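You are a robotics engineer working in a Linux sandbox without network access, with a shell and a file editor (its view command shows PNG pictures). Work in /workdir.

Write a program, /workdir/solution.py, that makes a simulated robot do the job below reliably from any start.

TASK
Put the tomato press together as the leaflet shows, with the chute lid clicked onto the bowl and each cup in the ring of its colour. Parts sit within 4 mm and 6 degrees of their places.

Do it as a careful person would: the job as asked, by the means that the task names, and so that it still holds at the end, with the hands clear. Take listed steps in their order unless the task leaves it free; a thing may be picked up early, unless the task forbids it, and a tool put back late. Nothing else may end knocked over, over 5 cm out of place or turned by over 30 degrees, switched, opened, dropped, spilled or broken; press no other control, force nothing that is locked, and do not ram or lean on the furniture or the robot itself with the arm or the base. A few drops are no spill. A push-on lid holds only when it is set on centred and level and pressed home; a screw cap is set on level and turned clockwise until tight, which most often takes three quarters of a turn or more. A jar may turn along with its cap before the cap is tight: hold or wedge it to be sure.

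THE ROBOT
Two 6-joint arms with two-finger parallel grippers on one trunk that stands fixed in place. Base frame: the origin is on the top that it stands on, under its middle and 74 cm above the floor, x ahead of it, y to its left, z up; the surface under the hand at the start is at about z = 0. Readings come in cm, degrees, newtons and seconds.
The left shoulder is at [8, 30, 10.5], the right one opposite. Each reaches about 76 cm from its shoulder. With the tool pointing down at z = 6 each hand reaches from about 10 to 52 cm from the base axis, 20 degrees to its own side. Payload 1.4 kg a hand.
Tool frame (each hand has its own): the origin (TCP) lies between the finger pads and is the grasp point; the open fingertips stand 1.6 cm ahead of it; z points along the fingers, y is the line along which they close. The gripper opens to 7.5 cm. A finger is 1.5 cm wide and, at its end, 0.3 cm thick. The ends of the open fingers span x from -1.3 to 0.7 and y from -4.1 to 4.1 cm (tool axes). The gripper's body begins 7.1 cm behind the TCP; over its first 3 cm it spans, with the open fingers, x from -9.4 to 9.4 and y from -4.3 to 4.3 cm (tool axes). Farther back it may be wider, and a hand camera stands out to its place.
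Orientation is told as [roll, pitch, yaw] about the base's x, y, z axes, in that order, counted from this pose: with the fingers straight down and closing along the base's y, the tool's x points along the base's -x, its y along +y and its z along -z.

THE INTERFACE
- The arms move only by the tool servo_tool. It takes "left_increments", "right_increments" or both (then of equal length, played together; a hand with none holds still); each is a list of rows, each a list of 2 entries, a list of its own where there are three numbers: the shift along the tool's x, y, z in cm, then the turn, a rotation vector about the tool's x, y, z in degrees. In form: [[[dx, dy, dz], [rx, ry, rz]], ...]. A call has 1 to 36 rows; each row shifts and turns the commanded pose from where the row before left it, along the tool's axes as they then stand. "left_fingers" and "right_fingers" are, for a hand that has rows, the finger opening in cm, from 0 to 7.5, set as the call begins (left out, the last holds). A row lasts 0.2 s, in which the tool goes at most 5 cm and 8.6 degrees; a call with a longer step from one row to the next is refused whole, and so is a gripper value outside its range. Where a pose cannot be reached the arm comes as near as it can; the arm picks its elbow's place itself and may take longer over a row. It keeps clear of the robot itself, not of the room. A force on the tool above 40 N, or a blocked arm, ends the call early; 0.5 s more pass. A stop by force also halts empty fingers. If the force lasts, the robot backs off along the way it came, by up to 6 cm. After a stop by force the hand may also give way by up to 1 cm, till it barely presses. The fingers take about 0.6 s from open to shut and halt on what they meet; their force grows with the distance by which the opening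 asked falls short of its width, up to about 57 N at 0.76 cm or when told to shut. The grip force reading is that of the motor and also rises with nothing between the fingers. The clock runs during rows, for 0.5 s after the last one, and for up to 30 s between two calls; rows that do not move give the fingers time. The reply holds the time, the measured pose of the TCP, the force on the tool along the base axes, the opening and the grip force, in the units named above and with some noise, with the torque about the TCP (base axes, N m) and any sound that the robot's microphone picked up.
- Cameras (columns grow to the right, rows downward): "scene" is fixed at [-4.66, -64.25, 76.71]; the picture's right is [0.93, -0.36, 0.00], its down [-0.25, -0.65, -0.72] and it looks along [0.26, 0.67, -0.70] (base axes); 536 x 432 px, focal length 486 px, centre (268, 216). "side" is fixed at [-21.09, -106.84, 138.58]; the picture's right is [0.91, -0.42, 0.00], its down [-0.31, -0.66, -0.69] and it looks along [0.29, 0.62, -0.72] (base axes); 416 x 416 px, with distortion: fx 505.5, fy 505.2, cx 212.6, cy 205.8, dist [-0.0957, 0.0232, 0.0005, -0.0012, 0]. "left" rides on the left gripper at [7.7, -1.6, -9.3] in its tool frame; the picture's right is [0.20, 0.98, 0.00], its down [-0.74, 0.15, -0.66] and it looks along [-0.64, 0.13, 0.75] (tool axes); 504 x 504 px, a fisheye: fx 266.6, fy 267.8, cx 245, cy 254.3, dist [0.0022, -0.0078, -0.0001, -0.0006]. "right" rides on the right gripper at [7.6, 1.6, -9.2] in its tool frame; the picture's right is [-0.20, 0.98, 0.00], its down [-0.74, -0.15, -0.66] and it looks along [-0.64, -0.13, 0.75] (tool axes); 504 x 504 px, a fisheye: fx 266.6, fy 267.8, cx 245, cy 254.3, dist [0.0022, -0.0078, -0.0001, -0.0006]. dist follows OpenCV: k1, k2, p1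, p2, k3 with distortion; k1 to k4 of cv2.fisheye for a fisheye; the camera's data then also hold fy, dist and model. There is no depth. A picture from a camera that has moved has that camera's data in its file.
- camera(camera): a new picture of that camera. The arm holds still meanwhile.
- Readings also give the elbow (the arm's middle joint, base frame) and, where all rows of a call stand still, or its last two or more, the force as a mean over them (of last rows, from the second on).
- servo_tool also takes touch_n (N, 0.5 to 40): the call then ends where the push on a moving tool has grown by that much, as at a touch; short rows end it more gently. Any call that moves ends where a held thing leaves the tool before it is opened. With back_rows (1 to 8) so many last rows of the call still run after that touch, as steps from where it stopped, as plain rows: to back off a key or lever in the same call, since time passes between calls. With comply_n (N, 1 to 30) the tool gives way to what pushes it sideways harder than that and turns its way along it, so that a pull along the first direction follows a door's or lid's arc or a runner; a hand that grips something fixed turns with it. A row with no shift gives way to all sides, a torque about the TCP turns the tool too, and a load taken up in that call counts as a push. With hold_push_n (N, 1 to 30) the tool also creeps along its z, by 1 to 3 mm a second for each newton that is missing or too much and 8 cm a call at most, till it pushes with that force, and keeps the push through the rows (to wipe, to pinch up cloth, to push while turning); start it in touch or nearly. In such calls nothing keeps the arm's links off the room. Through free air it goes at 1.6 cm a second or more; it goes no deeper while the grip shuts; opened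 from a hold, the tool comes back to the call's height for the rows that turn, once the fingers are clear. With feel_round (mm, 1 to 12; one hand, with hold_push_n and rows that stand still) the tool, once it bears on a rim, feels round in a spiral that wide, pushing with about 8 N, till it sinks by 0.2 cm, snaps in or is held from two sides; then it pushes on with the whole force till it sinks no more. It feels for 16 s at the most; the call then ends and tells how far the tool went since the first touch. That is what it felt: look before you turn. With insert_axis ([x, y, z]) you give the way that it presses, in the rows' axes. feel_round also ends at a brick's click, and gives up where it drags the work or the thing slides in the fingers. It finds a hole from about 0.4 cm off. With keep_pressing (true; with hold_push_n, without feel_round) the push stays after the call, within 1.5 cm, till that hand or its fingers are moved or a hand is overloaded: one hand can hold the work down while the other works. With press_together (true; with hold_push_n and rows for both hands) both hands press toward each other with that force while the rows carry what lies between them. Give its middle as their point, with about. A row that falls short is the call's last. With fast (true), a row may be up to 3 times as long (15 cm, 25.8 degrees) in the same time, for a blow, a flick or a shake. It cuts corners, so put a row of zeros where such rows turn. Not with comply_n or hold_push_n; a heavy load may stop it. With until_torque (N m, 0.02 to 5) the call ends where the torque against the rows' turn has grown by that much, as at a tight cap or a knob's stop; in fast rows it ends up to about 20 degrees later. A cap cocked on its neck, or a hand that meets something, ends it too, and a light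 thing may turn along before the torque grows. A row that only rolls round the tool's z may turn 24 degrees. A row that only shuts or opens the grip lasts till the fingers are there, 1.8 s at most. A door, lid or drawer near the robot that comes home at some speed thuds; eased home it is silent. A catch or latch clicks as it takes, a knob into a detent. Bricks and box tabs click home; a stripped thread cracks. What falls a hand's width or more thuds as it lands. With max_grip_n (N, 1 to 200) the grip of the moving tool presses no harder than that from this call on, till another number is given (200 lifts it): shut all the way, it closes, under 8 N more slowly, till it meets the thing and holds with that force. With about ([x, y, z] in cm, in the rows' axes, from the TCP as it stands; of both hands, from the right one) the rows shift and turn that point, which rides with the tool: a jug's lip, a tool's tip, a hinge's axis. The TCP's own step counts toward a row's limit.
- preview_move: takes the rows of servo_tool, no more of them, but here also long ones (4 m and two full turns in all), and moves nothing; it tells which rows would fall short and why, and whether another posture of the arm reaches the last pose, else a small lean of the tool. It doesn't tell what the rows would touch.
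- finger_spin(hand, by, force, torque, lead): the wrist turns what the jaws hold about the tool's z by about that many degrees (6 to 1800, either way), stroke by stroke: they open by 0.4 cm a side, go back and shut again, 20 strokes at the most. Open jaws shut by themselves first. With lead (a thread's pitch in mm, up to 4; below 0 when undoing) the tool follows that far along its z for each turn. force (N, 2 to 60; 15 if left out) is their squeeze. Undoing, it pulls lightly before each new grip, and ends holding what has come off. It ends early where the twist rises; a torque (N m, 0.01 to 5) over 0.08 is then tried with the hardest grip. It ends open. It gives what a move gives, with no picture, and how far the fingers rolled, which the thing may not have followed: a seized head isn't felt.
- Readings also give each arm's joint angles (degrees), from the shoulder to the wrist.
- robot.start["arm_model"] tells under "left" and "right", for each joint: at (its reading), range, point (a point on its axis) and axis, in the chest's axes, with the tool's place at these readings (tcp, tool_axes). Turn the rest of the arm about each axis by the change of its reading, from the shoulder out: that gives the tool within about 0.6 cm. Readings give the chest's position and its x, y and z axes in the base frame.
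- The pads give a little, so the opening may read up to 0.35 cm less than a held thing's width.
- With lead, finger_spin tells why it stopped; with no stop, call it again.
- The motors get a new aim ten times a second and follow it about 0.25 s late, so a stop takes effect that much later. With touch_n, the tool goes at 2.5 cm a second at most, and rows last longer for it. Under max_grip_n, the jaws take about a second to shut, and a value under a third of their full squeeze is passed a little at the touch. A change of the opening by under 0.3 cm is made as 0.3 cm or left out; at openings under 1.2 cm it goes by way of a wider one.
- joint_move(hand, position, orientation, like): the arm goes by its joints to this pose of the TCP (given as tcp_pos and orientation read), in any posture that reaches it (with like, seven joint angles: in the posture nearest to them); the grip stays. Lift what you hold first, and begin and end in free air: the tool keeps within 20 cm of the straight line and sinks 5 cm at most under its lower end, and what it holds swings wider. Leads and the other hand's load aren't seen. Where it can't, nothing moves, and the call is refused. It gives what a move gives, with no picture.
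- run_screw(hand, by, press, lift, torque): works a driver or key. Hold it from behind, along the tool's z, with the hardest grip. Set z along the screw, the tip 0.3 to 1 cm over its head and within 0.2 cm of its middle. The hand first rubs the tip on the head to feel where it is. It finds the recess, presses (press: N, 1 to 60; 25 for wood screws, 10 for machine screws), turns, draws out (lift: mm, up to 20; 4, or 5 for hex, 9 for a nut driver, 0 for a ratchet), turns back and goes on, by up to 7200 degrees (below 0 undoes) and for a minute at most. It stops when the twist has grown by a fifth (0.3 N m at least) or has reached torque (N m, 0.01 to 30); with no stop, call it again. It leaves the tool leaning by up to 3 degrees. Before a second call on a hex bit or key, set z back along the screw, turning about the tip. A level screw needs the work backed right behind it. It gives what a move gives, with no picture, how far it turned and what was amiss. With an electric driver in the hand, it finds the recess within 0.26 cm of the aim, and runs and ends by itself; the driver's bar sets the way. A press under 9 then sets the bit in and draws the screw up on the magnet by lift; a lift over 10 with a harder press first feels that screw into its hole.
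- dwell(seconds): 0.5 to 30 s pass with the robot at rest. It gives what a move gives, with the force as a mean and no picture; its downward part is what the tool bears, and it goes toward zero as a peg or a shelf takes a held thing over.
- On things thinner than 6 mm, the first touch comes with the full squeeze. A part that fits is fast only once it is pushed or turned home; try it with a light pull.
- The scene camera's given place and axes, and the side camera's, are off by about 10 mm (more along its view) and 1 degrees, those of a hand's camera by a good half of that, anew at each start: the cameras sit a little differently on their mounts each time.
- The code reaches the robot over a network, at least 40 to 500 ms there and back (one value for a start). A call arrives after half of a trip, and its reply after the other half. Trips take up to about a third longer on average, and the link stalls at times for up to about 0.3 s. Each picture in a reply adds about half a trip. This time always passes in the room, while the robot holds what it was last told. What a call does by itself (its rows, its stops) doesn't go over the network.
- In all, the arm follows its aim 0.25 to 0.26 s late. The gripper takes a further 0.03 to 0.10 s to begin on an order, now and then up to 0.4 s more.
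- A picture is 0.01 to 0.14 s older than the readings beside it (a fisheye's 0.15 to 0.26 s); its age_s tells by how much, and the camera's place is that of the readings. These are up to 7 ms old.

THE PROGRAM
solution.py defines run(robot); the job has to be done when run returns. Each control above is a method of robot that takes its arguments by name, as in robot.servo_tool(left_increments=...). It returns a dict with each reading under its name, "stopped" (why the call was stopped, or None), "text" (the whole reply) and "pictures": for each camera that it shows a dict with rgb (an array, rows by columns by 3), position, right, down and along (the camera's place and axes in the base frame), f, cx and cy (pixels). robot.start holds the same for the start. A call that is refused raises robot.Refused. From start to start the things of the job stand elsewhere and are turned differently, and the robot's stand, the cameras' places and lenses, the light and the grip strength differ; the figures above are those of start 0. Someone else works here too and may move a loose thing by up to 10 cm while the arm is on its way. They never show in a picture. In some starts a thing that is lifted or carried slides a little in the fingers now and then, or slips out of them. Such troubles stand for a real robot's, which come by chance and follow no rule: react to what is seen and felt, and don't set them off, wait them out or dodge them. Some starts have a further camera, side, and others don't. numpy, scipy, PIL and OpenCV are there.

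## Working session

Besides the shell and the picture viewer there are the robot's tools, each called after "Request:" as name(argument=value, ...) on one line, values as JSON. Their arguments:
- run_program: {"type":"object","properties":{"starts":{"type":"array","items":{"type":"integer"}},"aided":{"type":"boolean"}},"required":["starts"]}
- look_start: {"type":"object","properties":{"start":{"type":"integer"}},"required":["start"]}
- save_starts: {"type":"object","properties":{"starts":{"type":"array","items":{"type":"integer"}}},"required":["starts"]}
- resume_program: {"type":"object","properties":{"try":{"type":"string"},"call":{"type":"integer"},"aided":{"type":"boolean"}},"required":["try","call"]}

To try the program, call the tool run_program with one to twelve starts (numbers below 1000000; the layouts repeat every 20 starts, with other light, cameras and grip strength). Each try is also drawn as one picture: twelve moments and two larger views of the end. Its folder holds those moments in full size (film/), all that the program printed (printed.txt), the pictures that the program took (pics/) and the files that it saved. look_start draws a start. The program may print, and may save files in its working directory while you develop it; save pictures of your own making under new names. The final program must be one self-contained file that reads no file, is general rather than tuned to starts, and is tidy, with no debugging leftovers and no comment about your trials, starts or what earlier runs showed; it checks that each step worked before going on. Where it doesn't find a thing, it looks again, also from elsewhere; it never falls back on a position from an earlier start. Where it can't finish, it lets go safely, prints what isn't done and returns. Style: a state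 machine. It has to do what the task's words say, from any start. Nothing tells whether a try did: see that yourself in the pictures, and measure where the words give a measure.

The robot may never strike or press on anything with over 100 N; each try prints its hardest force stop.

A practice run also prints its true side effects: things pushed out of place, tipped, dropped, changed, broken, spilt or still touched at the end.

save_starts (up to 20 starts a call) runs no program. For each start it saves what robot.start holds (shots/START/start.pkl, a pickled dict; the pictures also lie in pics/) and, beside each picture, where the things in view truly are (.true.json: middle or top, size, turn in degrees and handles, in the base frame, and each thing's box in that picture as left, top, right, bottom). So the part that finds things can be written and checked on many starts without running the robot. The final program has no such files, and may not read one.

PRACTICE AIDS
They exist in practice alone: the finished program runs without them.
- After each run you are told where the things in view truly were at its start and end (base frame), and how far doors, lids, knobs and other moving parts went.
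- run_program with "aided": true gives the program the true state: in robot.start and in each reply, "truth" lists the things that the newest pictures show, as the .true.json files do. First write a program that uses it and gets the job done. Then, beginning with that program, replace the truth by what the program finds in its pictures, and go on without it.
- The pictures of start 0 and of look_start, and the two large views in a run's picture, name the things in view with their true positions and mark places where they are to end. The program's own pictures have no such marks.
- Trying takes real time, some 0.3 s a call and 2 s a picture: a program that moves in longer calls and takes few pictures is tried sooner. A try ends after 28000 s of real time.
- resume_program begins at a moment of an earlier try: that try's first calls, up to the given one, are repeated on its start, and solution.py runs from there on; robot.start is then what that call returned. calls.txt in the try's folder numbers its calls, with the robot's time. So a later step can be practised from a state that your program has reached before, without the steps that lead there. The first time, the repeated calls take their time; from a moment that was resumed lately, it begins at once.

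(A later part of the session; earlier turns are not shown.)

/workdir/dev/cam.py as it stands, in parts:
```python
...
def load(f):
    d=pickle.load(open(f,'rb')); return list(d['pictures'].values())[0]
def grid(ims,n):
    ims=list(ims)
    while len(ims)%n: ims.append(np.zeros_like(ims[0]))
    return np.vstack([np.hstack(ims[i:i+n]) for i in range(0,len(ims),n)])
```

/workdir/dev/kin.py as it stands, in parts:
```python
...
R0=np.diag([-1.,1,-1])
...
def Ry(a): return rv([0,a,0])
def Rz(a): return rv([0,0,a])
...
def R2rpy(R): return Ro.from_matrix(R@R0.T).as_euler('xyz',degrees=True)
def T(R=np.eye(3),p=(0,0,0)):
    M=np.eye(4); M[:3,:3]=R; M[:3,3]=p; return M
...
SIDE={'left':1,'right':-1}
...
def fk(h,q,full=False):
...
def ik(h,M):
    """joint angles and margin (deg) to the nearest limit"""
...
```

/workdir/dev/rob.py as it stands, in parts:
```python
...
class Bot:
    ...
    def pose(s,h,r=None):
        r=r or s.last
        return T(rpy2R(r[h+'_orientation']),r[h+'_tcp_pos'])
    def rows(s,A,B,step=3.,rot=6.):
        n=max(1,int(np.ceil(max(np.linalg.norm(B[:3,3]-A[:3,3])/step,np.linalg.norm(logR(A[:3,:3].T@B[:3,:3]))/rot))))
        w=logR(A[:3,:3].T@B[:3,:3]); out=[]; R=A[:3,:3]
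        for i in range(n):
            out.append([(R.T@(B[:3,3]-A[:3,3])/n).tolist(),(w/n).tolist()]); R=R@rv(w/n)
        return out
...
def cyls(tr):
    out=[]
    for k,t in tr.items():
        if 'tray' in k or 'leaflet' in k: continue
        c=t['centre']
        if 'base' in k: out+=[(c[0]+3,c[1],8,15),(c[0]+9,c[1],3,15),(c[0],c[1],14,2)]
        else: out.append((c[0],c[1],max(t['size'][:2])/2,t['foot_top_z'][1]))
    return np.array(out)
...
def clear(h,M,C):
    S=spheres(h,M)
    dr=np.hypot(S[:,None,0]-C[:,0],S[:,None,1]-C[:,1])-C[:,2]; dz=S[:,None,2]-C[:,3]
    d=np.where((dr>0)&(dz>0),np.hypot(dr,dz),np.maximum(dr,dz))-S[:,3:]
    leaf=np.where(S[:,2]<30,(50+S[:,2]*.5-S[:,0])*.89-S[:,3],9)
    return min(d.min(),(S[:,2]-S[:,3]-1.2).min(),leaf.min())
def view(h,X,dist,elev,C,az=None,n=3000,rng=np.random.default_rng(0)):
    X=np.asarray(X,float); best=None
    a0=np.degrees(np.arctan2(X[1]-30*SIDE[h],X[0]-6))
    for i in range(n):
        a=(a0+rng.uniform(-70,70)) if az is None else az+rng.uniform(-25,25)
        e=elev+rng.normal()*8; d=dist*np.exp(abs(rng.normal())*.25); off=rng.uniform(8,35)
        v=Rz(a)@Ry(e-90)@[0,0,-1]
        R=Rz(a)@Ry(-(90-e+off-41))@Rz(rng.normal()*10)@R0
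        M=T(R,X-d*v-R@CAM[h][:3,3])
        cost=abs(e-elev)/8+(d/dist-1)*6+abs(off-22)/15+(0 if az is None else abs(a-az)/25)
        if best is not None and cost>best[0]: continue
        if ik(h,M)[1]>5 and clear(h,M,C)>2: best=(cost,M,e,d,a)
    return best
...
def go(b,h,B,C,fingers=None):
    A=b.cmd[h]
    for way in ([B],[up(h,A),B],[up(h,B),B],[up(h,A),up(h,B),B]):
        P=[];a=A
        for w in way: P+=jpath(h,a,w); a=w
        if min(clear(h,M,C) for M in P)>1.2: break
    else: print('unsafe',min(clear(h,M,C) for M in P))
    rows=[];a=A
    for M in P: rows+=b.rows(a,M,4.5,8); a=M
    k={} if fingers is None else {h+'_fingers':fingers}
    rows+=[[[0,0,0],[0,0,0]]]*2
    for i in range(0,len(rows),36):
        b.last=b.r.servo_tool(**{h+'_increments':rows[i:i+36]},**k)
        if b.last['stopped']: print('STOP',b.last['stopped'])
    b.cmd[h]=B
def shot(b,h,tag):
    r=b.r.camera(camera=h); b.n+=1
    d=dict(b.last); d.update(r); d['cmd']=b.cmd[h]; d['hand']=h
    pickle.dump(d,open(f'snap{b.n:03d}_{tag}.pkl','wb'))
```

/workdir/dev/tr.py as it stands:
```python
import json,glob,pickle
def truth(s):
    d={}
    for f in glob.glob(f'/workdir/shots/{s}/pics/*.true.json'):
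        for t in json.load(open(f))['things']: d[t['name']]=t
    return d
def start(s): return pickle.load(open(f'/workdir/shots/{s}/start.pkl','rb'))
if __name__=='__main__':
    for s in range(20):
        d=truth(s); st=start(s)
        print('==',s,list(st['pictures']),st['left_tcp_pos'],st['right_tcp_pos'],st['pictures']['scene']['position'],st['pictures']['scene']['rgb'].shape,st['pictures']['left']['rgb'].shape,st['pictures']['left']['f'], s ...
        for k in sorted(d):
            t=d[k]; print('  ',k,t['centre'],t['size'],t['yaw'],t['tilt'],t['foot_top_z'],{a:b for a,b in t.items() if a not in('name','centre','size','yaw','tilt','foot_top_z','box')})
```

View /workdir/out/a.png

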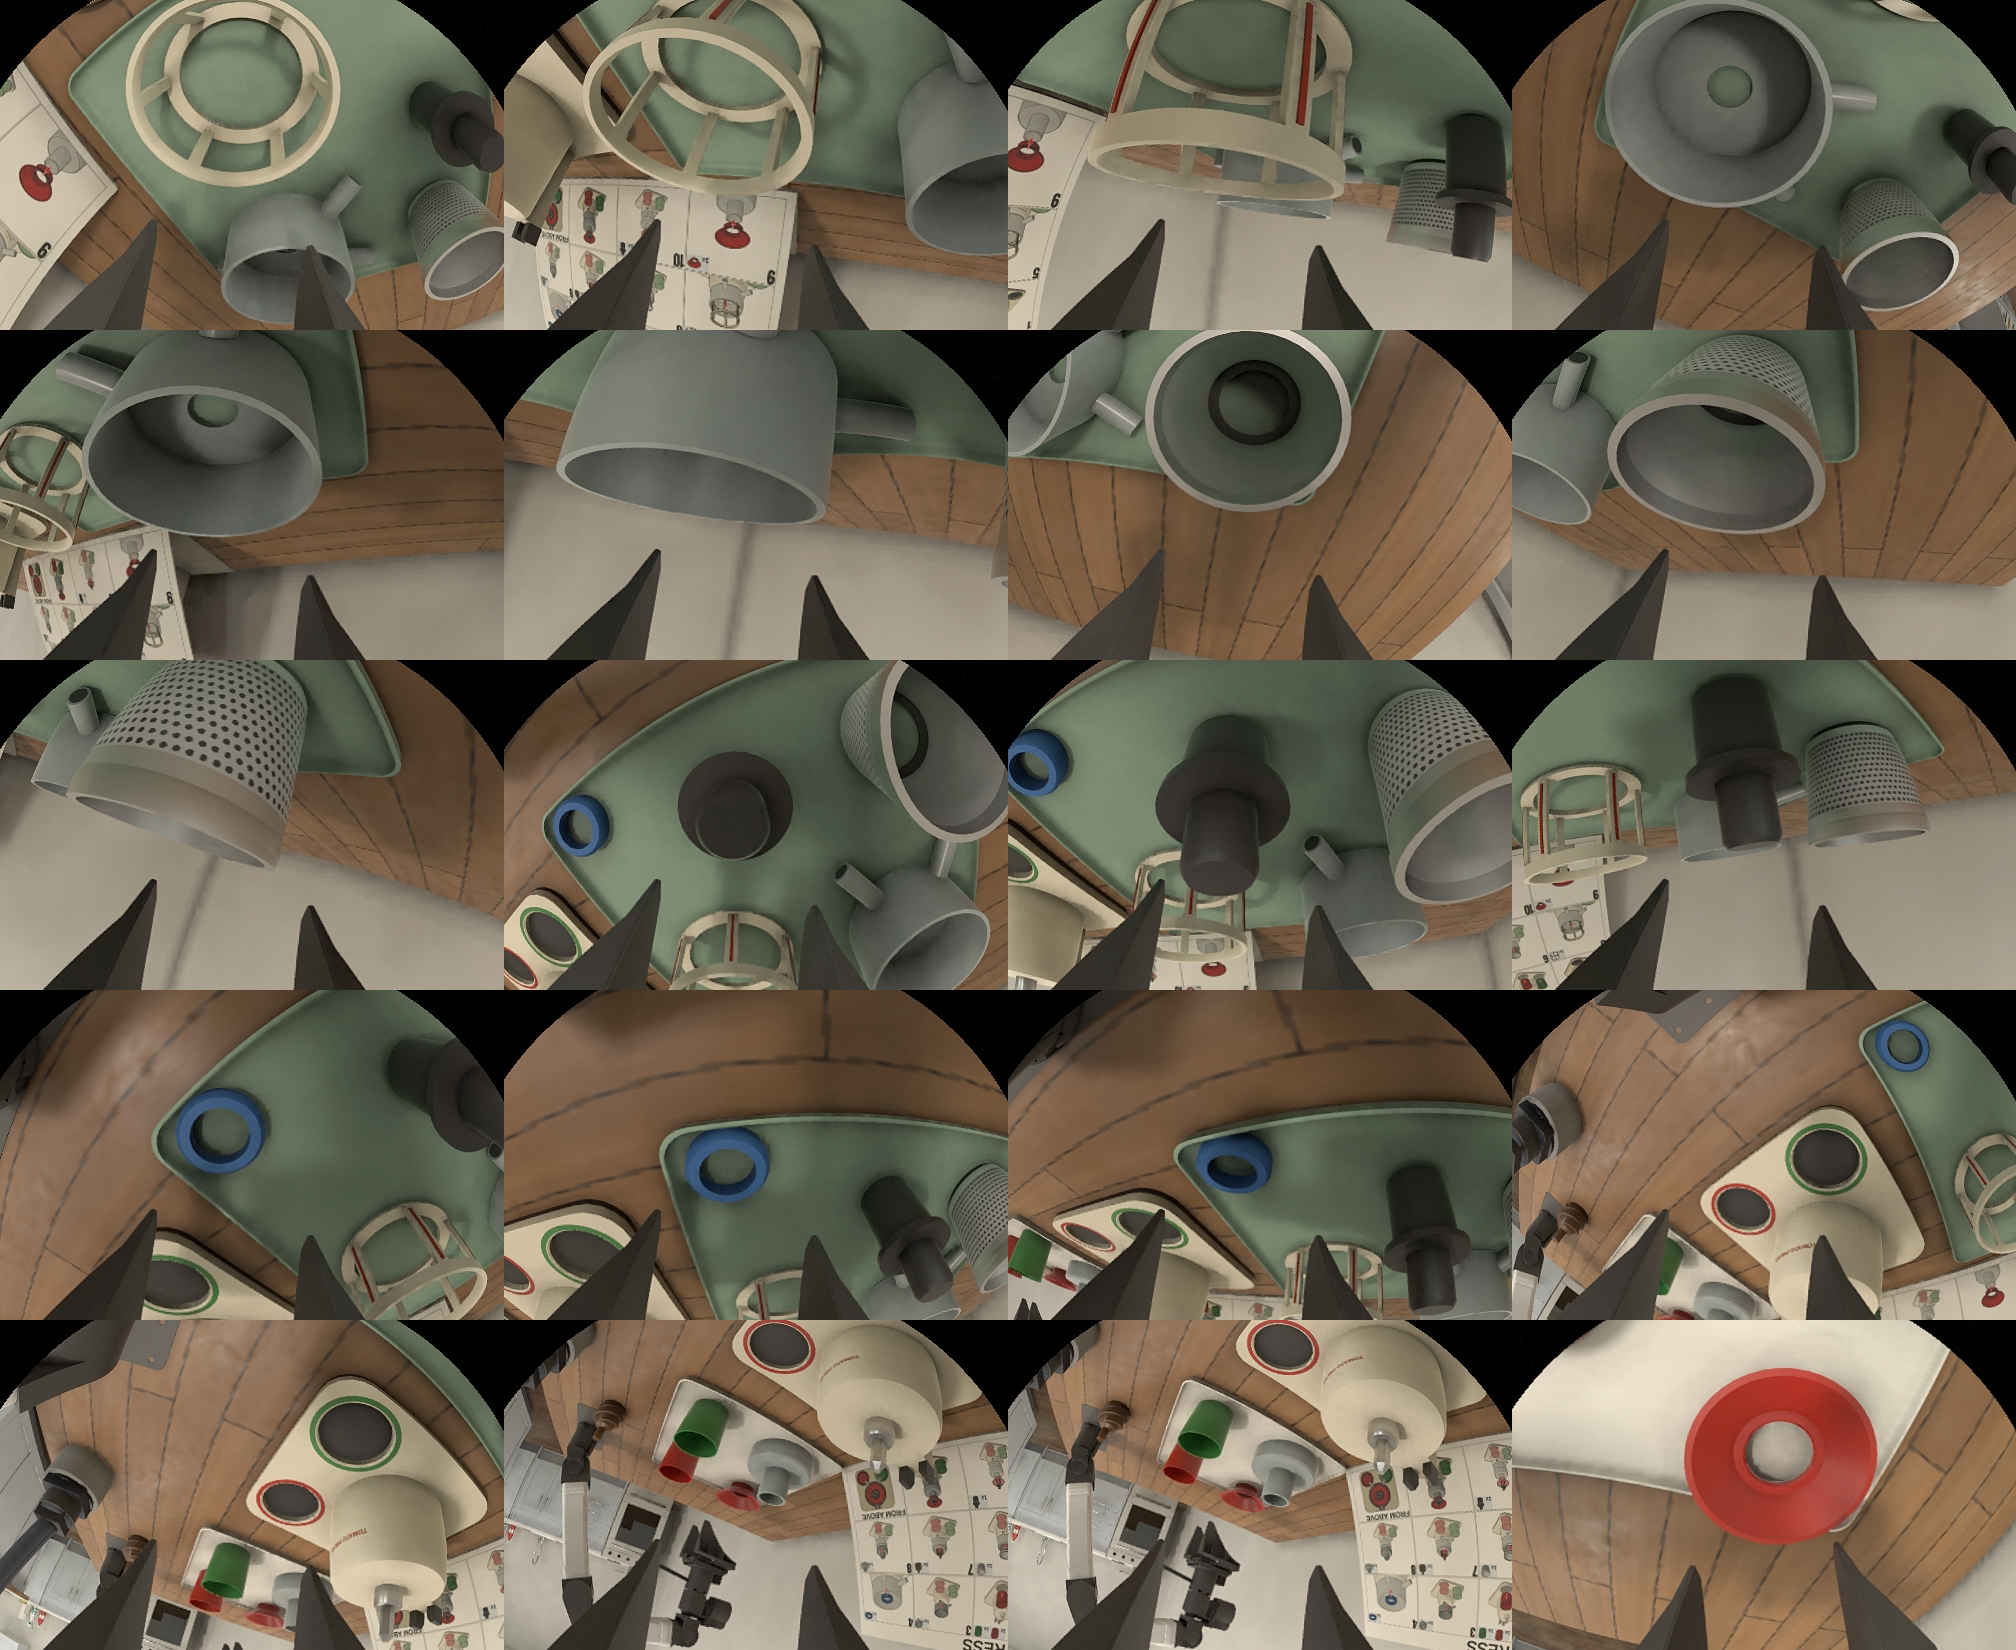

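View /workdir/out/b.png

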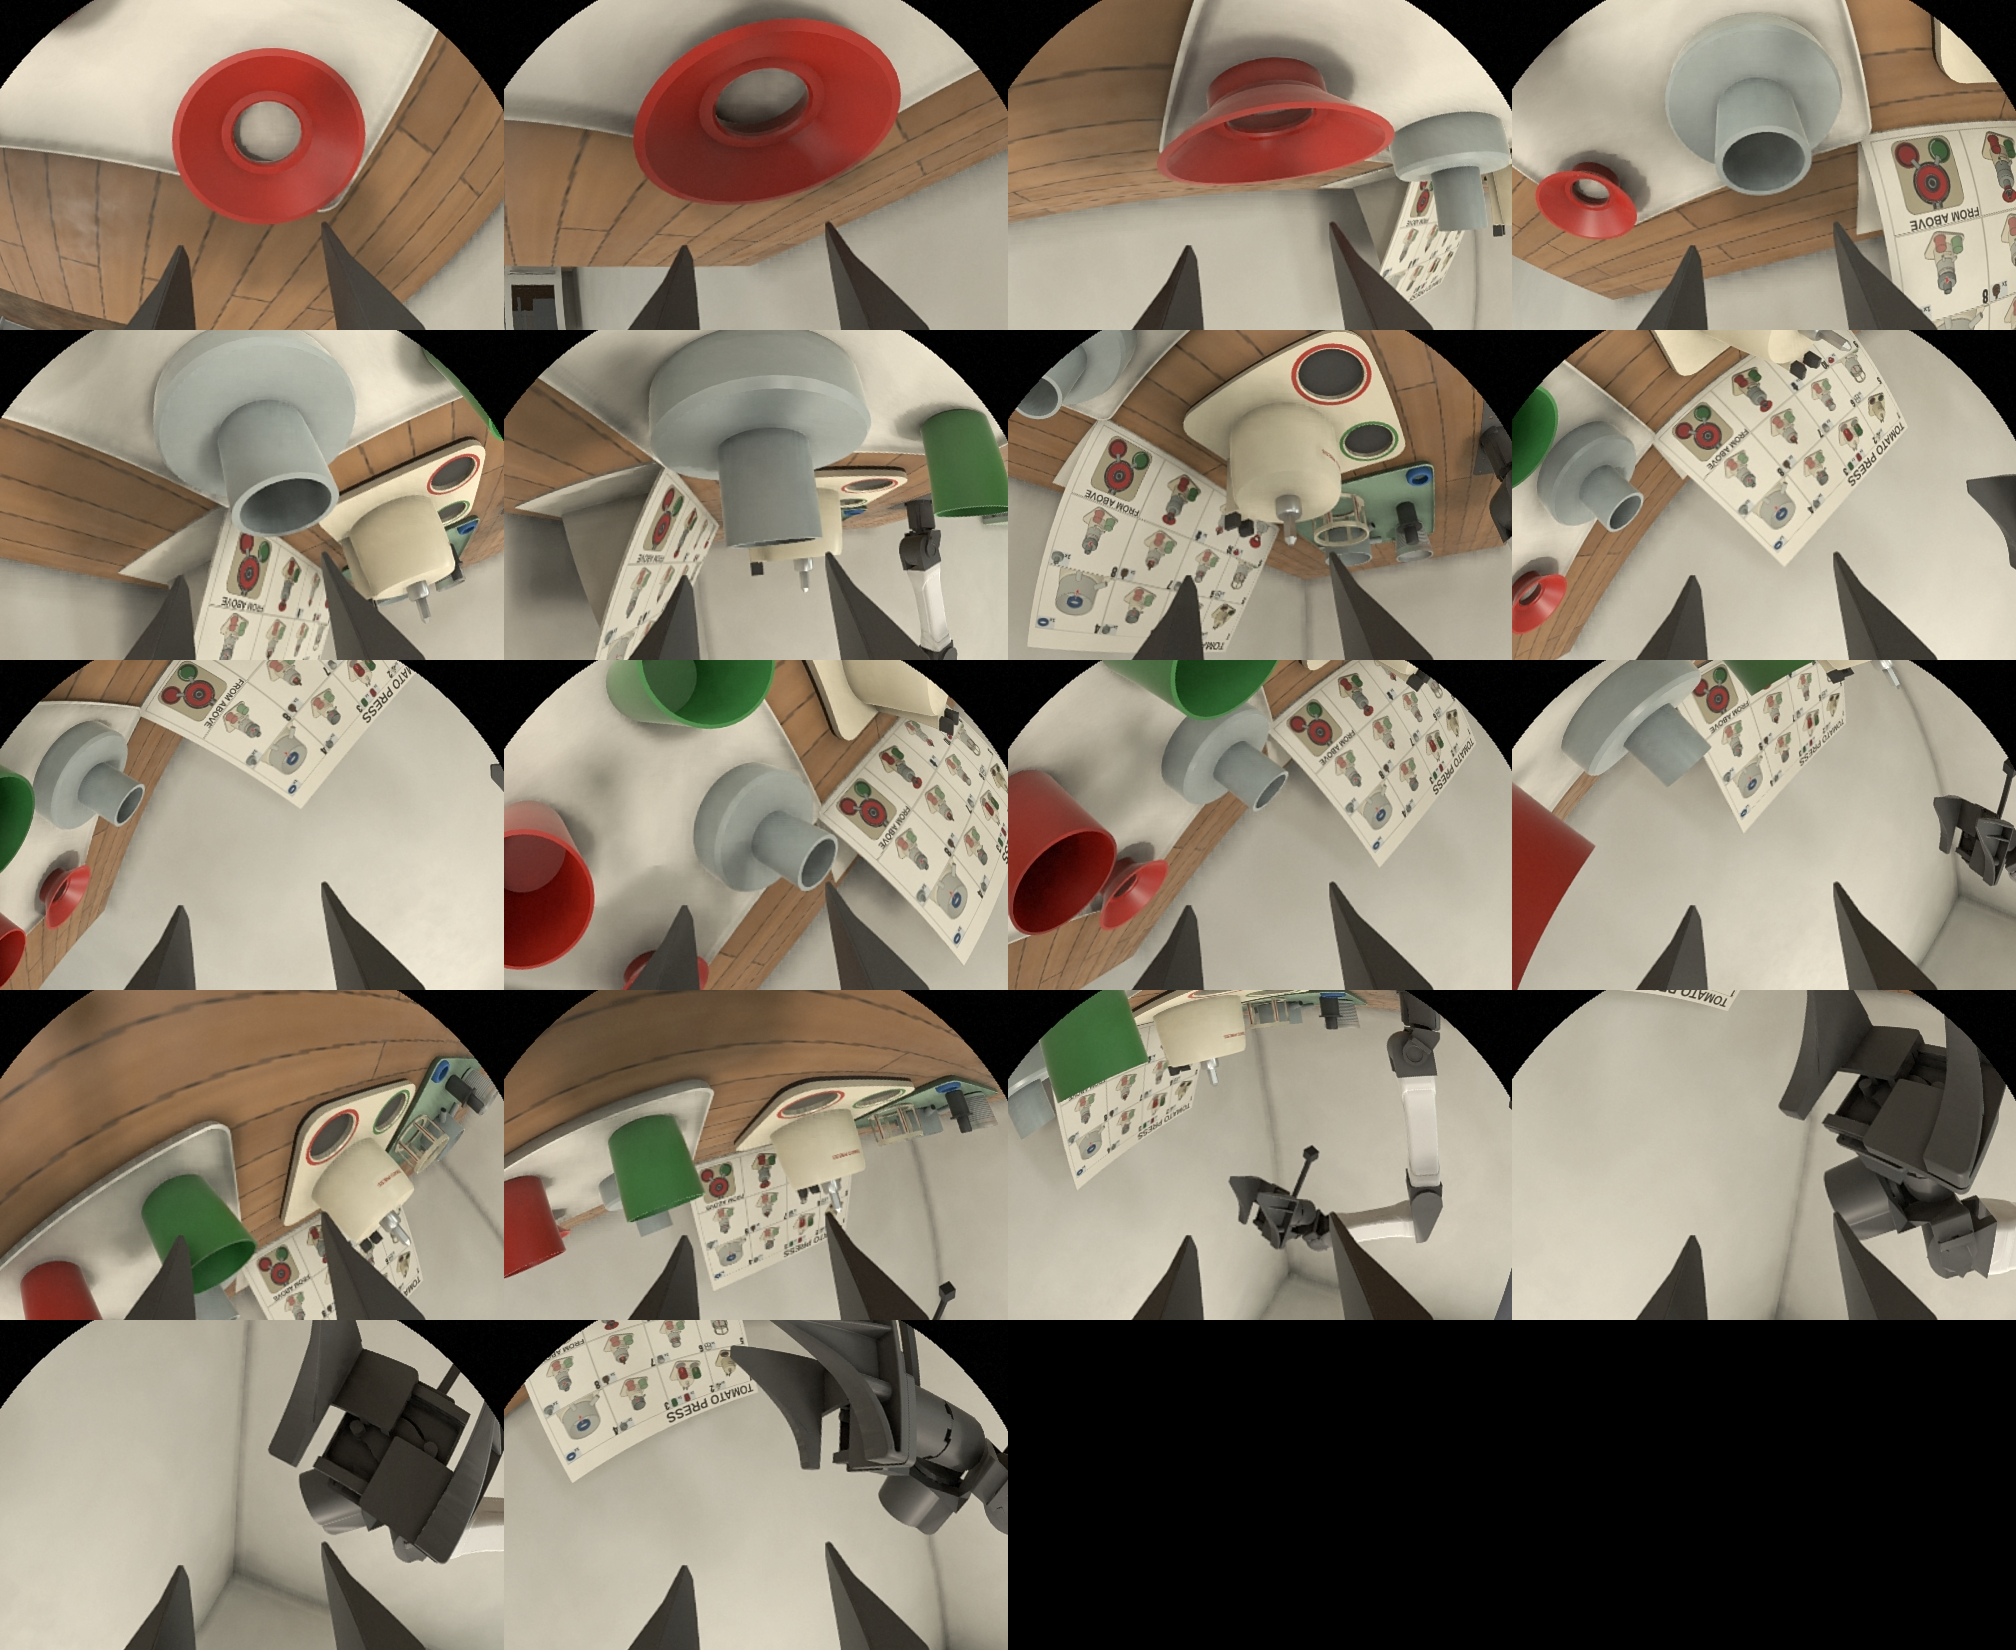

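View /workdir/out/c.png

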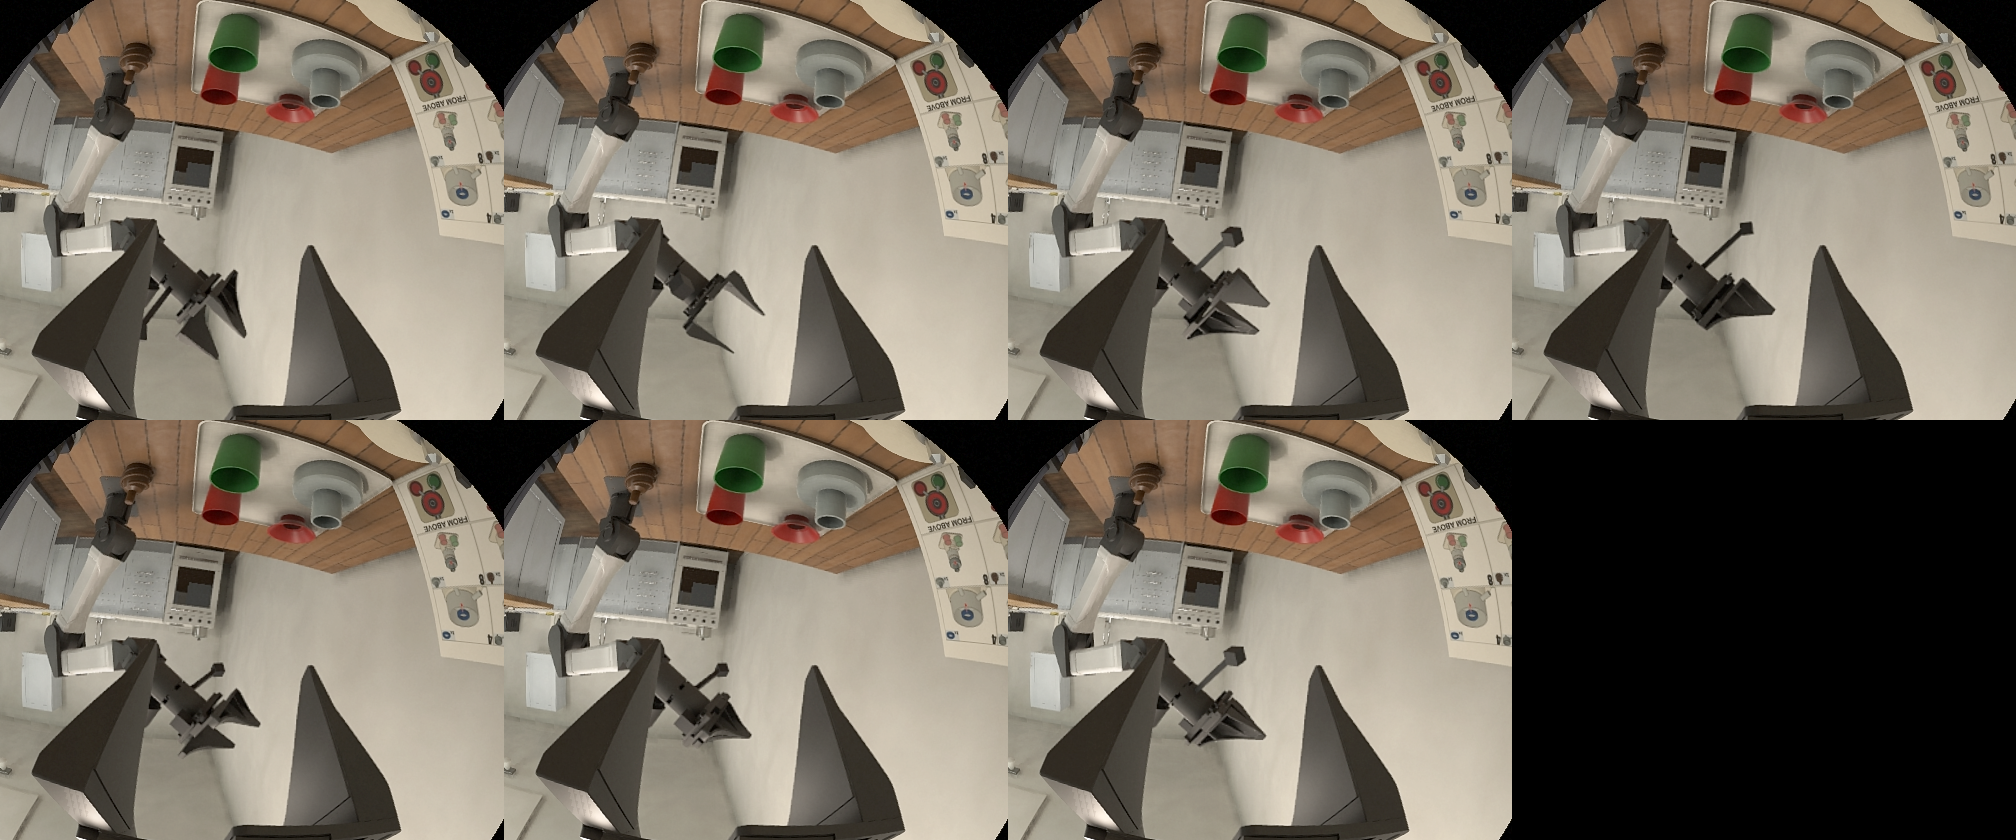

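```bash
cd /workdir; python3 -c "
import sys; sys.path.insert(0,'dev')
from cam import *
fs=sorted(glob.glob('runs/004_start3/snap*.pkl'))
for f in fs[:28]:
    d=pickle.load(open(f,'rb')); h=d['hand']; q=np.delete(d[h+'_joint angles'],2); qc=ik(h,d['cmd'])[0]
    print(f[20:-4],qc,q-qc,[ (k,d[k]) for k in d if not any(k.startswith(x) for x in ('left','right','chest','head','pictures','cmd','hand','t','stopped'))])
"; head -20 runs/004_start3/printed.txt | cut -c1-100; sed -n 25,42p runs/004_start3/calls.txt | tr '\n' ';'
```

```text
001_cage [-28.32  22.99  80.62  71.94  91.9   25.59] [ 0.22 -0.69 -0.52 -0.64 -0.5  -0.59] []
002_cage [-27.76   9.1  102.92  49.17  61.28 -40.96] [-0.24 -0.7  -1.02  0.93  0.82  0.46] []
003_cage [ -4.03 -13.28 133.43  22.65 135.12  40.24] [-0.37  0.78 -0.53  0.65 -0.92 -0.64] []
004_bowl [-47.89  30.95  68.57  76.79  96.23  65.23] [ 0.09 -1.15  1.23 -0.79  0.77 -0.73] []
005_bowl [-42.83  29.14  74.53  65.98  57.73 -72.48] [-0.47 -0.94 -0.53 -0.58  0.87  0.68] []
006_bowl [-38.18  -0.49 125.42   1.26  97.54   4.77] [-0.82  0.49 -0.82  1.14 -1.14 -0.77] []
007_basket [-66.95  25.02  77.3   75.39  92.08  29.91] [ 0.05 -0.72 -1.   -0.29 -0.58 -0.81] []
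008_basket [-59.43  -7.28 117.84  34.77  93.12   4.65] [-0.47  1.18 -1.24  1.13 -0.52  0.65] []
009_basket [-76.97 -15.83 138.06   8.1   54.79 -13.45] [ 0.47  0.93 -0.96  0.8   1.11  0.55] []
010_pusher [-21.9    6.88 110.81  68.    95.05 -58.56] [-0.2  -0.88 -0.31 -0.5  -0.55  0.86] []
011_pusher [-40.03 -12.11 125.82  47.74  71.82 -55.22] [ 0.33  0.81 -0.72  0.76  0.88 -0.88] []
012_pusher [-26.3  -49.01 153.08  20.92 106.56 -11.39] [-0.9   0.11 -0.88  0.98 -1.16 -0.91] []
013_seal [ -0.07 -14.7  133.55  60.17  89.06 -52.47] [-0.13  0.2  -0.15 -0.27  0.74  0.57] []
014_seal [-25.86 -36.1  147.58  44.88 106.16  31.98] [ 16.56  14.3   -9.58  10.02 -11.46 -54.78] []
015_seal [-32.6  -73.05 161.8   43.96  90.93   8.4 ] [ -3.8   45.35 -23.4   19.24 -24.23 -71.9 ] []
016_base [14.99 16.79 69.6  80.67 91.51 11.32] [  0.71 -30.39  37.5    6.73 -16.41 -46.12] []
017_base [ 18.36  -3.61  96.93  55.25  82.44 -18.29] [ -8.26 -18.89  16.07  32.15 -20.34 -44.11] []
018_base [ -6.97   1.56 101.23  67.28  28.85 -76.85] [ 14.77 -14.46 -14.23  19.72  22.35  29.45] []
019_base [11.62 -4.21 82.85 81.58 90.94 20.28] [ -3.72  -8.39   4.15   5.52 -39.74 -67.88] []
020_funnel [-1.89 32.44 72.41 72.98 92.45 53.29] [ 0.29 -1.14  0.59  0.32 -0.55 -0.79] []
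021_funnel [  6.27  11.61 107.29  29.62 107.28  34.67] [-0.37  1.29 -0.99  1.08 -0.78  0.63] []
022_funnel [ -2.39   5.39 122.36   8.21  59.34 -26.19] [ 0.49 -0.79 -0.56  0.89  1.06  0.69] []
023_lid [ 30.79  34.88  57.83  71.73 102.49  36.8 ] [ 0.11 -1.28  1.67 -1.13 -0.79 -0.7 ] []
024_lid [ 25.66  31.98  65.83  59.76  64.6  -34.3 ] [ 0.14  1.72 -0.83  0.84  0.7   0.4 ] []
025_lid [ 16.61  25.83  83.08  55.28  34.46 -73.73] [ 0.39  1.37 -0.78  0.52  1.24  0.73] []
026_cup [ 55.41  38.56  69.17  77.83  89.05 -21.32] [ -2.21 -17.66  -6.47 -15.73  -3.15   8.22] [('stops so far', 1)]
027_cup [ 46.44  -5.61 117.68  37.83 105.27  36.05] [  2.86 -16.39   7.62 -25.13   2.73  14.55] [('stops so far', 1)]
028_cup [ 63.35 -13.71 133.17  25.84 136.89  54.17] [  4.65  -5.79   0.43 -25.74  12.91  10.13] [('stops so far', 1)]
wiper cage 11 80 (79.15198734367384, np.float64(15.861769077881009), np.float64(51.42963742042005))
unsafe -0.699600855428245
wiper cage 11 50 (49.4102277678868, np.float64(13.050158811760134), np.float64(-31.78334610728091))
wiper cage 12 25 (26.59758605952812, np.float64(12.07208412466747), np.float64(62.98145259955395))
press bowl 11 80 (73.16321313068526, np.float64(16.045827753022998), np.float64(107.35987500323165))
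press bowl 11 50 (48.07254095019921, np.float64(13.418125454604457), np.float64(-31.297198785995754)
press bowl 12 25 (28.139751729481986, np.float64(12.303309244009434), np.float64(47.49647422672721))
sieve basket 11 80 (80.53740535578095, np.float64(15.69840706028272), np.float64(109.22657440568375)
sieve basket 11 50 (48.293795421848934, np.float64(14.054337335529471), np.float64(64.90958981321523
sieve basket 12 25 (25.549648464094595, np.float64(12.334710361710354), np.float64(34.18118498737384
tomato pusher 11 80 (80.30563949712932, np.float64(13.39302733145732), np.float64(-19.81300574273618
tomato pusher 11 50 (50.828428885889984, np.float64(11.159068788134805), np.float64(-5.8884128155225
tomato pusher 12 25 (23.864550130062508, np.float64(12.764110041085686), np.float64(46.252566470985)
shaft seal 11 80 (72.62897617328716, np.float64(14.097633836446928), np.float64(-43.79477112733776))
unsafe 0.3734895390115396
shaft seal 11 50 (49.56912780268902, np.float64(11.11201573033837), np.float64(61.71660979777284))
shaft seal 12 25 (24.666797393446025, np.float64(12.166760030446712), np.float64(33.86413805985128))
tomato press base 13 80 (68.0630103091859, np.float64(16.99556934130141), np.float64(-8.283022502799
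tomato press base 13 50 (50.576779051505895, np.float64(15.399797784643624), np.float64(-32.63958377
tomato press base 14 20 (21.353141335898417, np.float64(14.96030495774636), np.float64(-77.608367481
25 82.9 s camera;26 87.2 s servo_tool;27 87.4 s camera;28 96.7 s servo_tool;29 100.8 s servo_tool;30 101.0 s camera;31 104.3 s servo_tool;32 104.5 s camera;33 108.2 s servo_tool;34 108.4 s camera;35 113.5 s servo_tool;36 113.7 s camera;37 116.9 s servo_tool;38 117.1 s camera;39 121.0 s servo_tool;40 121.2 s camera;41 123.0 s servo_tool;42 123.2 s camera;
```

```bash
cd /workdir; python3 - <<'E'
s=open('dev/rob.py').read()
s=s.replace("""        if b.last['stopped']: print('STOP',b.last['stopped'])
    b.cmd[h]=B
""","""        odd(b.last)
    b.cmd[h]=B
    if np.abs(np.delete(b.last[h+'_joint angles'],2)-ik(h,B)[0]).max()>2.5:
        print('resync'); jm(b,h,B)
def odd(r):
    for l in r['text'].split('\\n'):
        if not l.startswith(('left_','right_','t:','chest','head','left joints allow','right joints allow')): print('  ##',l)
def jm(b,h,B):
    try:
        b.last=b.r.joint_move(hand=h,position=B[:3,3].tolist(),orientation=R2rpy(B[:3,:3]).tolist(),like=np.insert(ik(h,B)[0],2,0).tolist()); odd(b.last); b.cmd[h]=B
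    except b.r.Refused as e: print('refused',e)
""").replace("n=3000","n=1200")
s=s.replace("if ik(h,M)[1]>5 and","if ik(h,M)[1]>5 and ik(h,M)[0][1]>-30 and ik(h,M)[0][2]<136 and")
open('dev/rob.py','w').write(s)
E
cat > dev/x1.py <<'E'
import sys; sys.path.insert(0,'/workdir/dev')
from rob import *
def run(robot):
    b=Bot(robot); tr=truth(3); C=cyls(tr)
    Q=lambda h: np.delete(b.last[h+'_joint angles'],2)
    park={h:fk(h,[-35,-15,95,55,90,0]) for h in SIDE}
    for h in SIDE:
        jm(b,h,park[h]); print(b.last['t'],Q(h)-ik(h,park[h])[0])
    h='left'
    X=np.array([36,19,9])
    for d,e,a in [(17,70,None),(14,50,None),(14,25,None),(22,60,10),(15,40,-70),(15,40,20)]:
        v=view(h,X,d,e,C,a); print(d,e,None if v is None else v[2:])
        if v: go(b,h,v[1],C); shot(b,h,'base')
    B=T(Rz(-20)@Ry(-32)@R0,[41,17,22]); print(ik(h,B),clear(h,B,C))
    go(b,h,B,C); q0=ik(h,B)[0]; log=[]
    seq=list(np.arange(0,3.01,.2))+list(np.arange(2.8,-3.01,-.2))+list(np.arange(-2.8,1,.2))
    for i,a in enumerate(seq):
        M=fk(h,q0+a); b.last=robot.servo_tool(left_increments=b.rows(b.cmd[h],M)); b.cmd[h]=M; odd(b.last)
        log.append(np.r_[a,ik(h,b.pose(h))[0]-q0,b.last[h+'_force']])
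        if i%3==0: shot(b,h,'stair')
    np.save('stair.npy',log)
    go(b,h,park[h],C)
    h='right'
    for nme in ['green skin cup','red sauce cup','press auger','tomato press base']:
        X=np.array(tr[nme]['centre'])
        L=[(11,80,None),(11,50,None),(12,25,None)]
        if 'base' in nme: X=X+[3,0,3]; L=[(15,50,70),(15,15,80),(22,35,45)]
        if 'auger' in nme: L=[(11,85,None),(13,55,80),(14,30,80)]
        for d,e,a in L:
            v=view(h,X,d,e,C,a)
            print(nme,d,e,None if v is None else v[2:])
            if v: go(b,h,v[1],C); shot(b,h,nme.split()[-1])
    for h in SIDE:
        go(b,h,fk(h,[-45,-15,85,20,90,0]),C)
        for w in (7.5,5,2.5,0):
            b.last=robot.servo_tool(**{h+'_increments':[[[0,0,0],[0,0,0]]]*4,h+'_fingers':w}); print(b.last[h+'_gripper_width'],b.last[h+'_grasp_force']); shot(b,h,'fing')
E
```

```text
(no output)
```

Request:
run_program(starts=[3])

```text
start 3: the program ran to its end; ended at 233 s after 150 calls; force stops 0; side effects: none; picture: runs/005_start3/film.png
truly, at the start (base frame, cm): tomato press base middle [33.2, 18.8, 7.5], turned -86.0 degrees; green skin cup middle [27.1, -4.9, 3.9], turned -84.0 degrees; red sauce cup middle [27.9, -18.0, 3.9], turned 29.0 degrees; press bowl middle [38.2, 55.5, 3.5], turned -88.0 degrees; shaft seal middle [20.3, 35.6, 1.0], turned -45.0 degrees; wiper cage middle [36.0, 40.2, 3.6], turned -84.0 degrees; sieve basket middle [23.2, 56.6, 4.2], turned -88.0 degrees; press auger middle [11.2, -17.2, 3.7], turned 180.0 degrees; feed funnel middle [44.9, -24.0, 2.2], turned 172.0 degrees; tomato pusher middle [23.5, 46.3, 4.4], turned -88.0 degrees; chute lid middle [42.6, -6.0, 4.7], turned -84.0 degrees; white drying tray middle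 [36.5, -14.0, 0.6], turned -84.0 degrees; press leaflet middle [59.8, 22.6, 13.3], turned -90.0 degrees; green drying tray middle [32.3, 48.1, 0.6], turned -88.0 degrees
truly, at the end (base frame, cm): tomato press base middle [33.2, 18.8, 7.5], turned -86.0 degrees; green skin cup middle [27.1, -4.9, 3.9], turned -84.0 degrees; red sauce cup middle [34.4, -11.9, 3.9], turned 34.0 degrees; press bowl middle [38.2, 55.5, 3.5], turned -88.0 degrees; shaft seal middle [20.3, 35.6, 1.0], turned -45.0 degrees; wiper cage middle [36.0, 40.2, 3.6], turned -84.0 degrees; sieve basket middle [23.2, 56.6, 4.2], turned -88.0 degrees; press auger middle [11.2, -17.2, 3.7], turned 180.0 degrees; feed funnel middle [44.9, -24.0, 2.2], turned 172.0 degrees; tomato pusher middle [23.5, 46.3, 4.4], turned -88.0 degrees; chute lid middle [42.6, -6.0, 4.7], turned -84.0 degrees
1.3 [ 0.2 -0.8 -1.   1.6  0.4  0.5]
2.7 [ 0.1 -0.8 -0.9  1.6  0.6  0.6]
17 70 (68.91486721180685, np.float64(18.869272504590725), np.float64(-4.515657989377754))
14 50 (49.624796633129264, np.float64(17.07127987452172), np.float64(-59.18481472079205))
14 25 (23.358627507741712, np.float64(18.37072127681446), np.float64(37.486337012317506))
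22 60 (57.94189160854575, np.float64(22.399763975313878), 4.652256299507698)
15 40 (37.158355680247276, np.float64(16.79449581134567), -72.35030250902003)
15 40 (41.62123323779053, np.float64(17.137720086401682), 13.111190996556907)
(array([20.44,  5.18, 80.28, 62.54, 90.23,  0.37]), np.float64(25.464580219132003)) 5.6501469215761055
green skin cup 11 80 (81.52758800843462, np.float64(11.288942840641349), np.float64(93.6250588017871))
green skin cup 11 50 (50.528576327025895, np.float64(13.697823576134397), np.float64(33.6726478112474))
green skin cup 12 25 (22.464682070312428, np.float64(12.061603111832678), np.float64(-15.57416860813236))
red sauce cup 11 80 (82.80269683110204, np.float64(11.17982265076283), np.float64(-3.146608463343707))
red sauce cup 11 50 (46.623008214226175, np.float64(12.855166608649153), np.float64(64.11562705397705))
red sauce cup 12 25 (25.64364487375713, np.float64(12.263578920763972), np.float64(89.3098045892526))
press auger 11 85 (85.95149593305575, np.float64(11.458096428733606), np.float64(112.84210775475441))
press auger 13 55 (55.63522724760886, np.float64(13.756086022110196), 104.85565019457232)
press auger 14 30 (60.13180581089728, np.float64(21.616046215934997), 70.22665911349533)
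tomato press base 15 50 (38.6420481908946, np.float64(16.55538577129431), 76.6281451637216)
tomato press base 15 15 (16.52069297860994, np.float64(15.860752153257746), 80.35903171662784)
tomato press base 22 35 (34.17584166771045, np.float64(22.054032436809333), 45.10672737690102)
7.49 0.0
4.99 0.1
2.5 0.0
0.0 44.4
7.49 0.1
4.99 0.0
2.5 0.0
0.0 44.4
```

```bash
cd /workdir; grep -n -E '##|resync|refused|unsafe' runs/005*/printed.txt; head -2 runs/005*/printed.txt; python3 -c "
import numpy as np
np.set_printoptions(precision=2,suppress=True,linewidth=170)
print(np.load('runs/005_start3/stair.npy'))
import sys; sys.path.insert(0,'dev')
from cam import *
fs=sorted(glob.glob('runs/005_start3/snap*.pkl'))
fs=[f for f in fs if 'stair' not in f or '007' in f];print([f[20:-4] for f in fs])
def im(f): return (255*(load(f)['rgb'][:,:,::-1]/255.)**.8).astype(np.uint8)
cv2.imwrite('out/a.png',grid([im(f)[:300] for f in fs[:-8]],4))
"
```

```text
1.3 [ 0.2 -0.8 -1.   1.6  0.4  0.5]
2.7 [ 0.1 -0.8 -0.9  1.6  0.6  0.6]
[[ 0.    0.38 -0.84  1.22 -0.97  0.77  0.57 -5.9   0.9  -5.1 ]
 [ 0.2   0.39 -0.81  1.19 -0.87  0.63  0.66 -3.5  -0.2  -3.2 ]
 [ 0.4   0.48 -0.14  1.04 -0.19  0.65  0.59 -4.6   1.1  -4.1 ]
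 [ 0.6   0.63  0.05  1.02  0.04  0.67  0.63 -3.9   1.4  -2.5 ]
 [ 0.8   0.71  0.03  1.06  0.01  0.71  0.7  -1.3   1.6  -0.7 ]
 [ 1.    0.69  0.45  1.01  0.25  0.64  0.6  -2.    1.9  -1.6 ]
 [ 1.2   0.77  0.36  1.15  0.31  0.78  0.68 -1.4   1.1  -1.  ]
 [ 1.4   1.1   0.62  1.09  0.72  1.03  0.96 -1.7   2.4   0.  ]
 [ 1.6   1.14  0.74  1.04  0.83  1.04  1.    0.2   1.5   0.9 ]
 [ 1.8   1.27  1.14  1.09  1.29  1.08  1.13 -0.4   1.1   1.2 ]
 [ 2.    1.44  1.15  1.45  1.33  1.3   1.38 -1.    1.5   1.  ]
 [ 2.2   1.53  1.23  1.87  1.44  1.37  1.56  1.4   0.9   1.4 ]
 [ 2.4   1.82  1.47  1.91  1.57  1.64  1.73  0.    1.3   2.8 ]
 [ 2.6   2.09  1.56  2.23  1.58  2.09  2.07  0.3   0.6   3.  ]
 [ 2.8   2.14  1.98  2.61  1.89  2.12  2.05 -2.3   1.6   0.2 ]
 [ 3.    2.35  2.25  2.47  2.16  2.24  2.33  0.1   1.4   1.5 ]
 [ 2.8   2.34  2.29  2.47  2.22  2.23  2.33  1.4   1.5   1.3 ]
 [ 2.6   2.34  2.29  2.47  2.22  2.23  2.33 -2.    1.8  -0.4 ]
 [ 2.4   2.29  2.19  2.59  2.11  2.21  2.28 -1.7   0.8  -0.2 ]
 [ 2.2   2.13  2.22  2.53  2.13  2.13  2.32 -3.1   0.9  -2.7 ]
 [ 2.    2.06  2.24  2.46  2.18  2.1   2.25 -2.2   1.4  -3.  ]
 [ 1.8   1.96  2.21  2.22  2.14  2.03  2.06 -2.3   1.   -3.3 ]
 [ 1.6   1.94  2.2   2.19  2.08  2.08  1.96 -0.9  -1.1  -0.9 ]
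 [ 1.4   1.9   2.19  2.16  2.02  2.07  1.92 -1.   -1.7  -2.5 ]
 [ 1.2   1.43  2.19  2.09  1.97  1.65  1.67 -2.1  -0.9  -2.4 ]
 [ 1.    1.33  2.22  1.6   2.02  1.44  1.39 -1.1  -0.4  -3.3 ]
 [ 0.8   1.16  2.2   1.41  1.72  1.38  1.24 -1.   -0.8  -2.7 ]
 [ 0.6   1.04  1.82  1.31  1.2   1.19  1.2   1.4  -2.2  -1.3 ]
 [ 0.4   0.92  1.82  1.23  1.18  1.09  1.    0.4  -0.8  -2.3 ]
 [ 0.2   0.48  1.67  0.95  1.09  0.64  0.7   0.2  -1.4  -3.1 ]
 [-0.    0.48  1.31  0.83  0.87  0.56  0.52 -0.7  -2.2  -1.9 ]
 [-0.2   0.05  1.04  0.54  0.62  0.46  0.14  1.1  -2.5  -1.3 ]
 [-0.4  -0.16  0.98  0.08  0.54  0.11  0.04  0.1  -1.9  -2.1 ]
 [-0.6  -0.26  0.58  0.22  0.1  -0.09 -0.14  0.6  -1.6  -2.1 ]
 [-0.8  -0.44  0.59 -0.26  0.06 -0.28 -0.29  0.2  -0.4  -2.  ]
 [-1.   -0.61  0.44 -0.36 -0.28 -0.48 -0.61  0.   -1.   -1.9 ]
 [-1.2  -0.99  0.33 -0.52 -0.41 -0.79 -0.92 -0.3  -1.6  -2.8 ]
 [-1.4  -1.04 -0.29 -0.67 -0.73 -0.92 -0.95  0.9  -1.1  -2.1 ]
 [-1.6  -1.36 -0.4  -0.58 -0.81 -1.15 -1.14  0.1  -1.7  -2.5 ]
 [-1.8  -1.53 -0.66 -0.7  -0.93 -1.35 -1.27  0.2  -1.   -2.3 ]
 [-2.   -1.8  -0.95 -0.91 -1.22 -1.61 -1.49 -0.4  -1.   -2.4 ]
 [-2.2  -1.81 -0.91 -1.52 -1.16 -1.59 -1.57 -0.5  -1.1  -1.9 ]
 [-2.4  -1.86 -0.99 -1.59 -1.4  -1.59 -1.68 -0.8  -1.9  -2.4 ]
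 [-2.6  -2.17 -1.32 -1.77 -1.58 -1.83 -1.84  0.   -1.4  -3.3 ]
 [-2.8  -2.48 -1.46 -1.95 -1.85 -2.27 -1.99 -0.5  -1.1  -3.5 ]
 [-3.   -2.54 -1.94 -2.04 -2.38 -2.32 -2.25 -0.6  -1.6  -3.4 ]
 [-2.8  -2.54 -1.96 -2.09 -2.41 -2.29 -2.33  0.5  -0.6  -2.  ]
 [-2.6  -2.46 -1.96 -2.09 -2.4  -2.37 -2.43 -0.2  -0.2  -1.7 ]
 [-2.4  -2.43 -1.94 -2.14 -2.38 -2.35 -2.4  -1.5  -0.1  -2.6 ]
 [-2.2  -2.27 -2.02 -2.   -2.44 -2.21 -2.35  0.5   0.   -0.7 ]
 [-2.   -2.27 -1.95 -2.1  -2.31 -2.31 -2.36 -1.2   0.5  -1.9 ]
 [-1.8  -2.15 -1.92 -2.13 -2.31 -2.19 -2.34  0.    0.5  -1.3 ]
 [-1.6  -2.12 -1.95 -2.08 -2.33 -2.21 -2.24  0.7   0.4   0.8 ]
 [-1.4  -1.84 -1.9  -2.12 -2.24 -1.97 -1.94  1.5   1.1   2.3 ]
 [-1.2  -1.61 -1.9  -1.9  -2.07 -1.76 -1.69  0.9   0.1   1.9 ]
 [-1.   -1.44 -1.6  -1.79 -1.69 -1.54 -1.57  0.7   1.2   0.8 ]
 [-0.8  -1.29 -1.66 -1.1  -1.72 -1.48 -1.38  0.4  -0.1   2.2 ]
 [-0.6  -1.25 -1.48 -1.09 -1.62 -1.43 -1.18 -1.2   1.9   2.4 ]
 [-0.4  -0.81 -1.19 -1.06 -1.25 -0.97 -0.84  0.1   0.8   1.9 ]
 [-0.2  -0.69 -0.91 -0.94 -0.95 -0.85 -0.82  0.8   1.4   1.8 ]
 [ 0.   -0.43 -0.65 -0.48 -0.67 -0.6  -0.62 -1.3   1.6   0.1 ]
 [ 0.2  -0.14 -0.64 -0.36 -0.61 -0.29 -0.45  0.8   0.    2.8 ]
 [ 0.4  -0.08 -0.46 -0.48 -0.36 -0.15 -0.24  0.5   0.7   3.  ]
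 [ 0.6   0.06 -0.33 -0.14 -0.23 -0.07 -0.12  0.9   0.9   2.  ]
 [ 0.8   0.16  0.02 -0.03  0.21  0.03  0.05  1.    1.3   2.8 ]]
['001_base', '002_base', '003_base', '004_base', '005_base', '006_base', '007_stair', '029_cup', '030_cup', '031_cup', '032_cup', '033_cup', '034_cup', '035_auger', '036_auger', '037_auger', '038_base', '039_base', '040_base', '041_fing', '042_fing', '043_fing', '044_fing', '045_fing', '046_fing', '047_fing', '048_fing']
```

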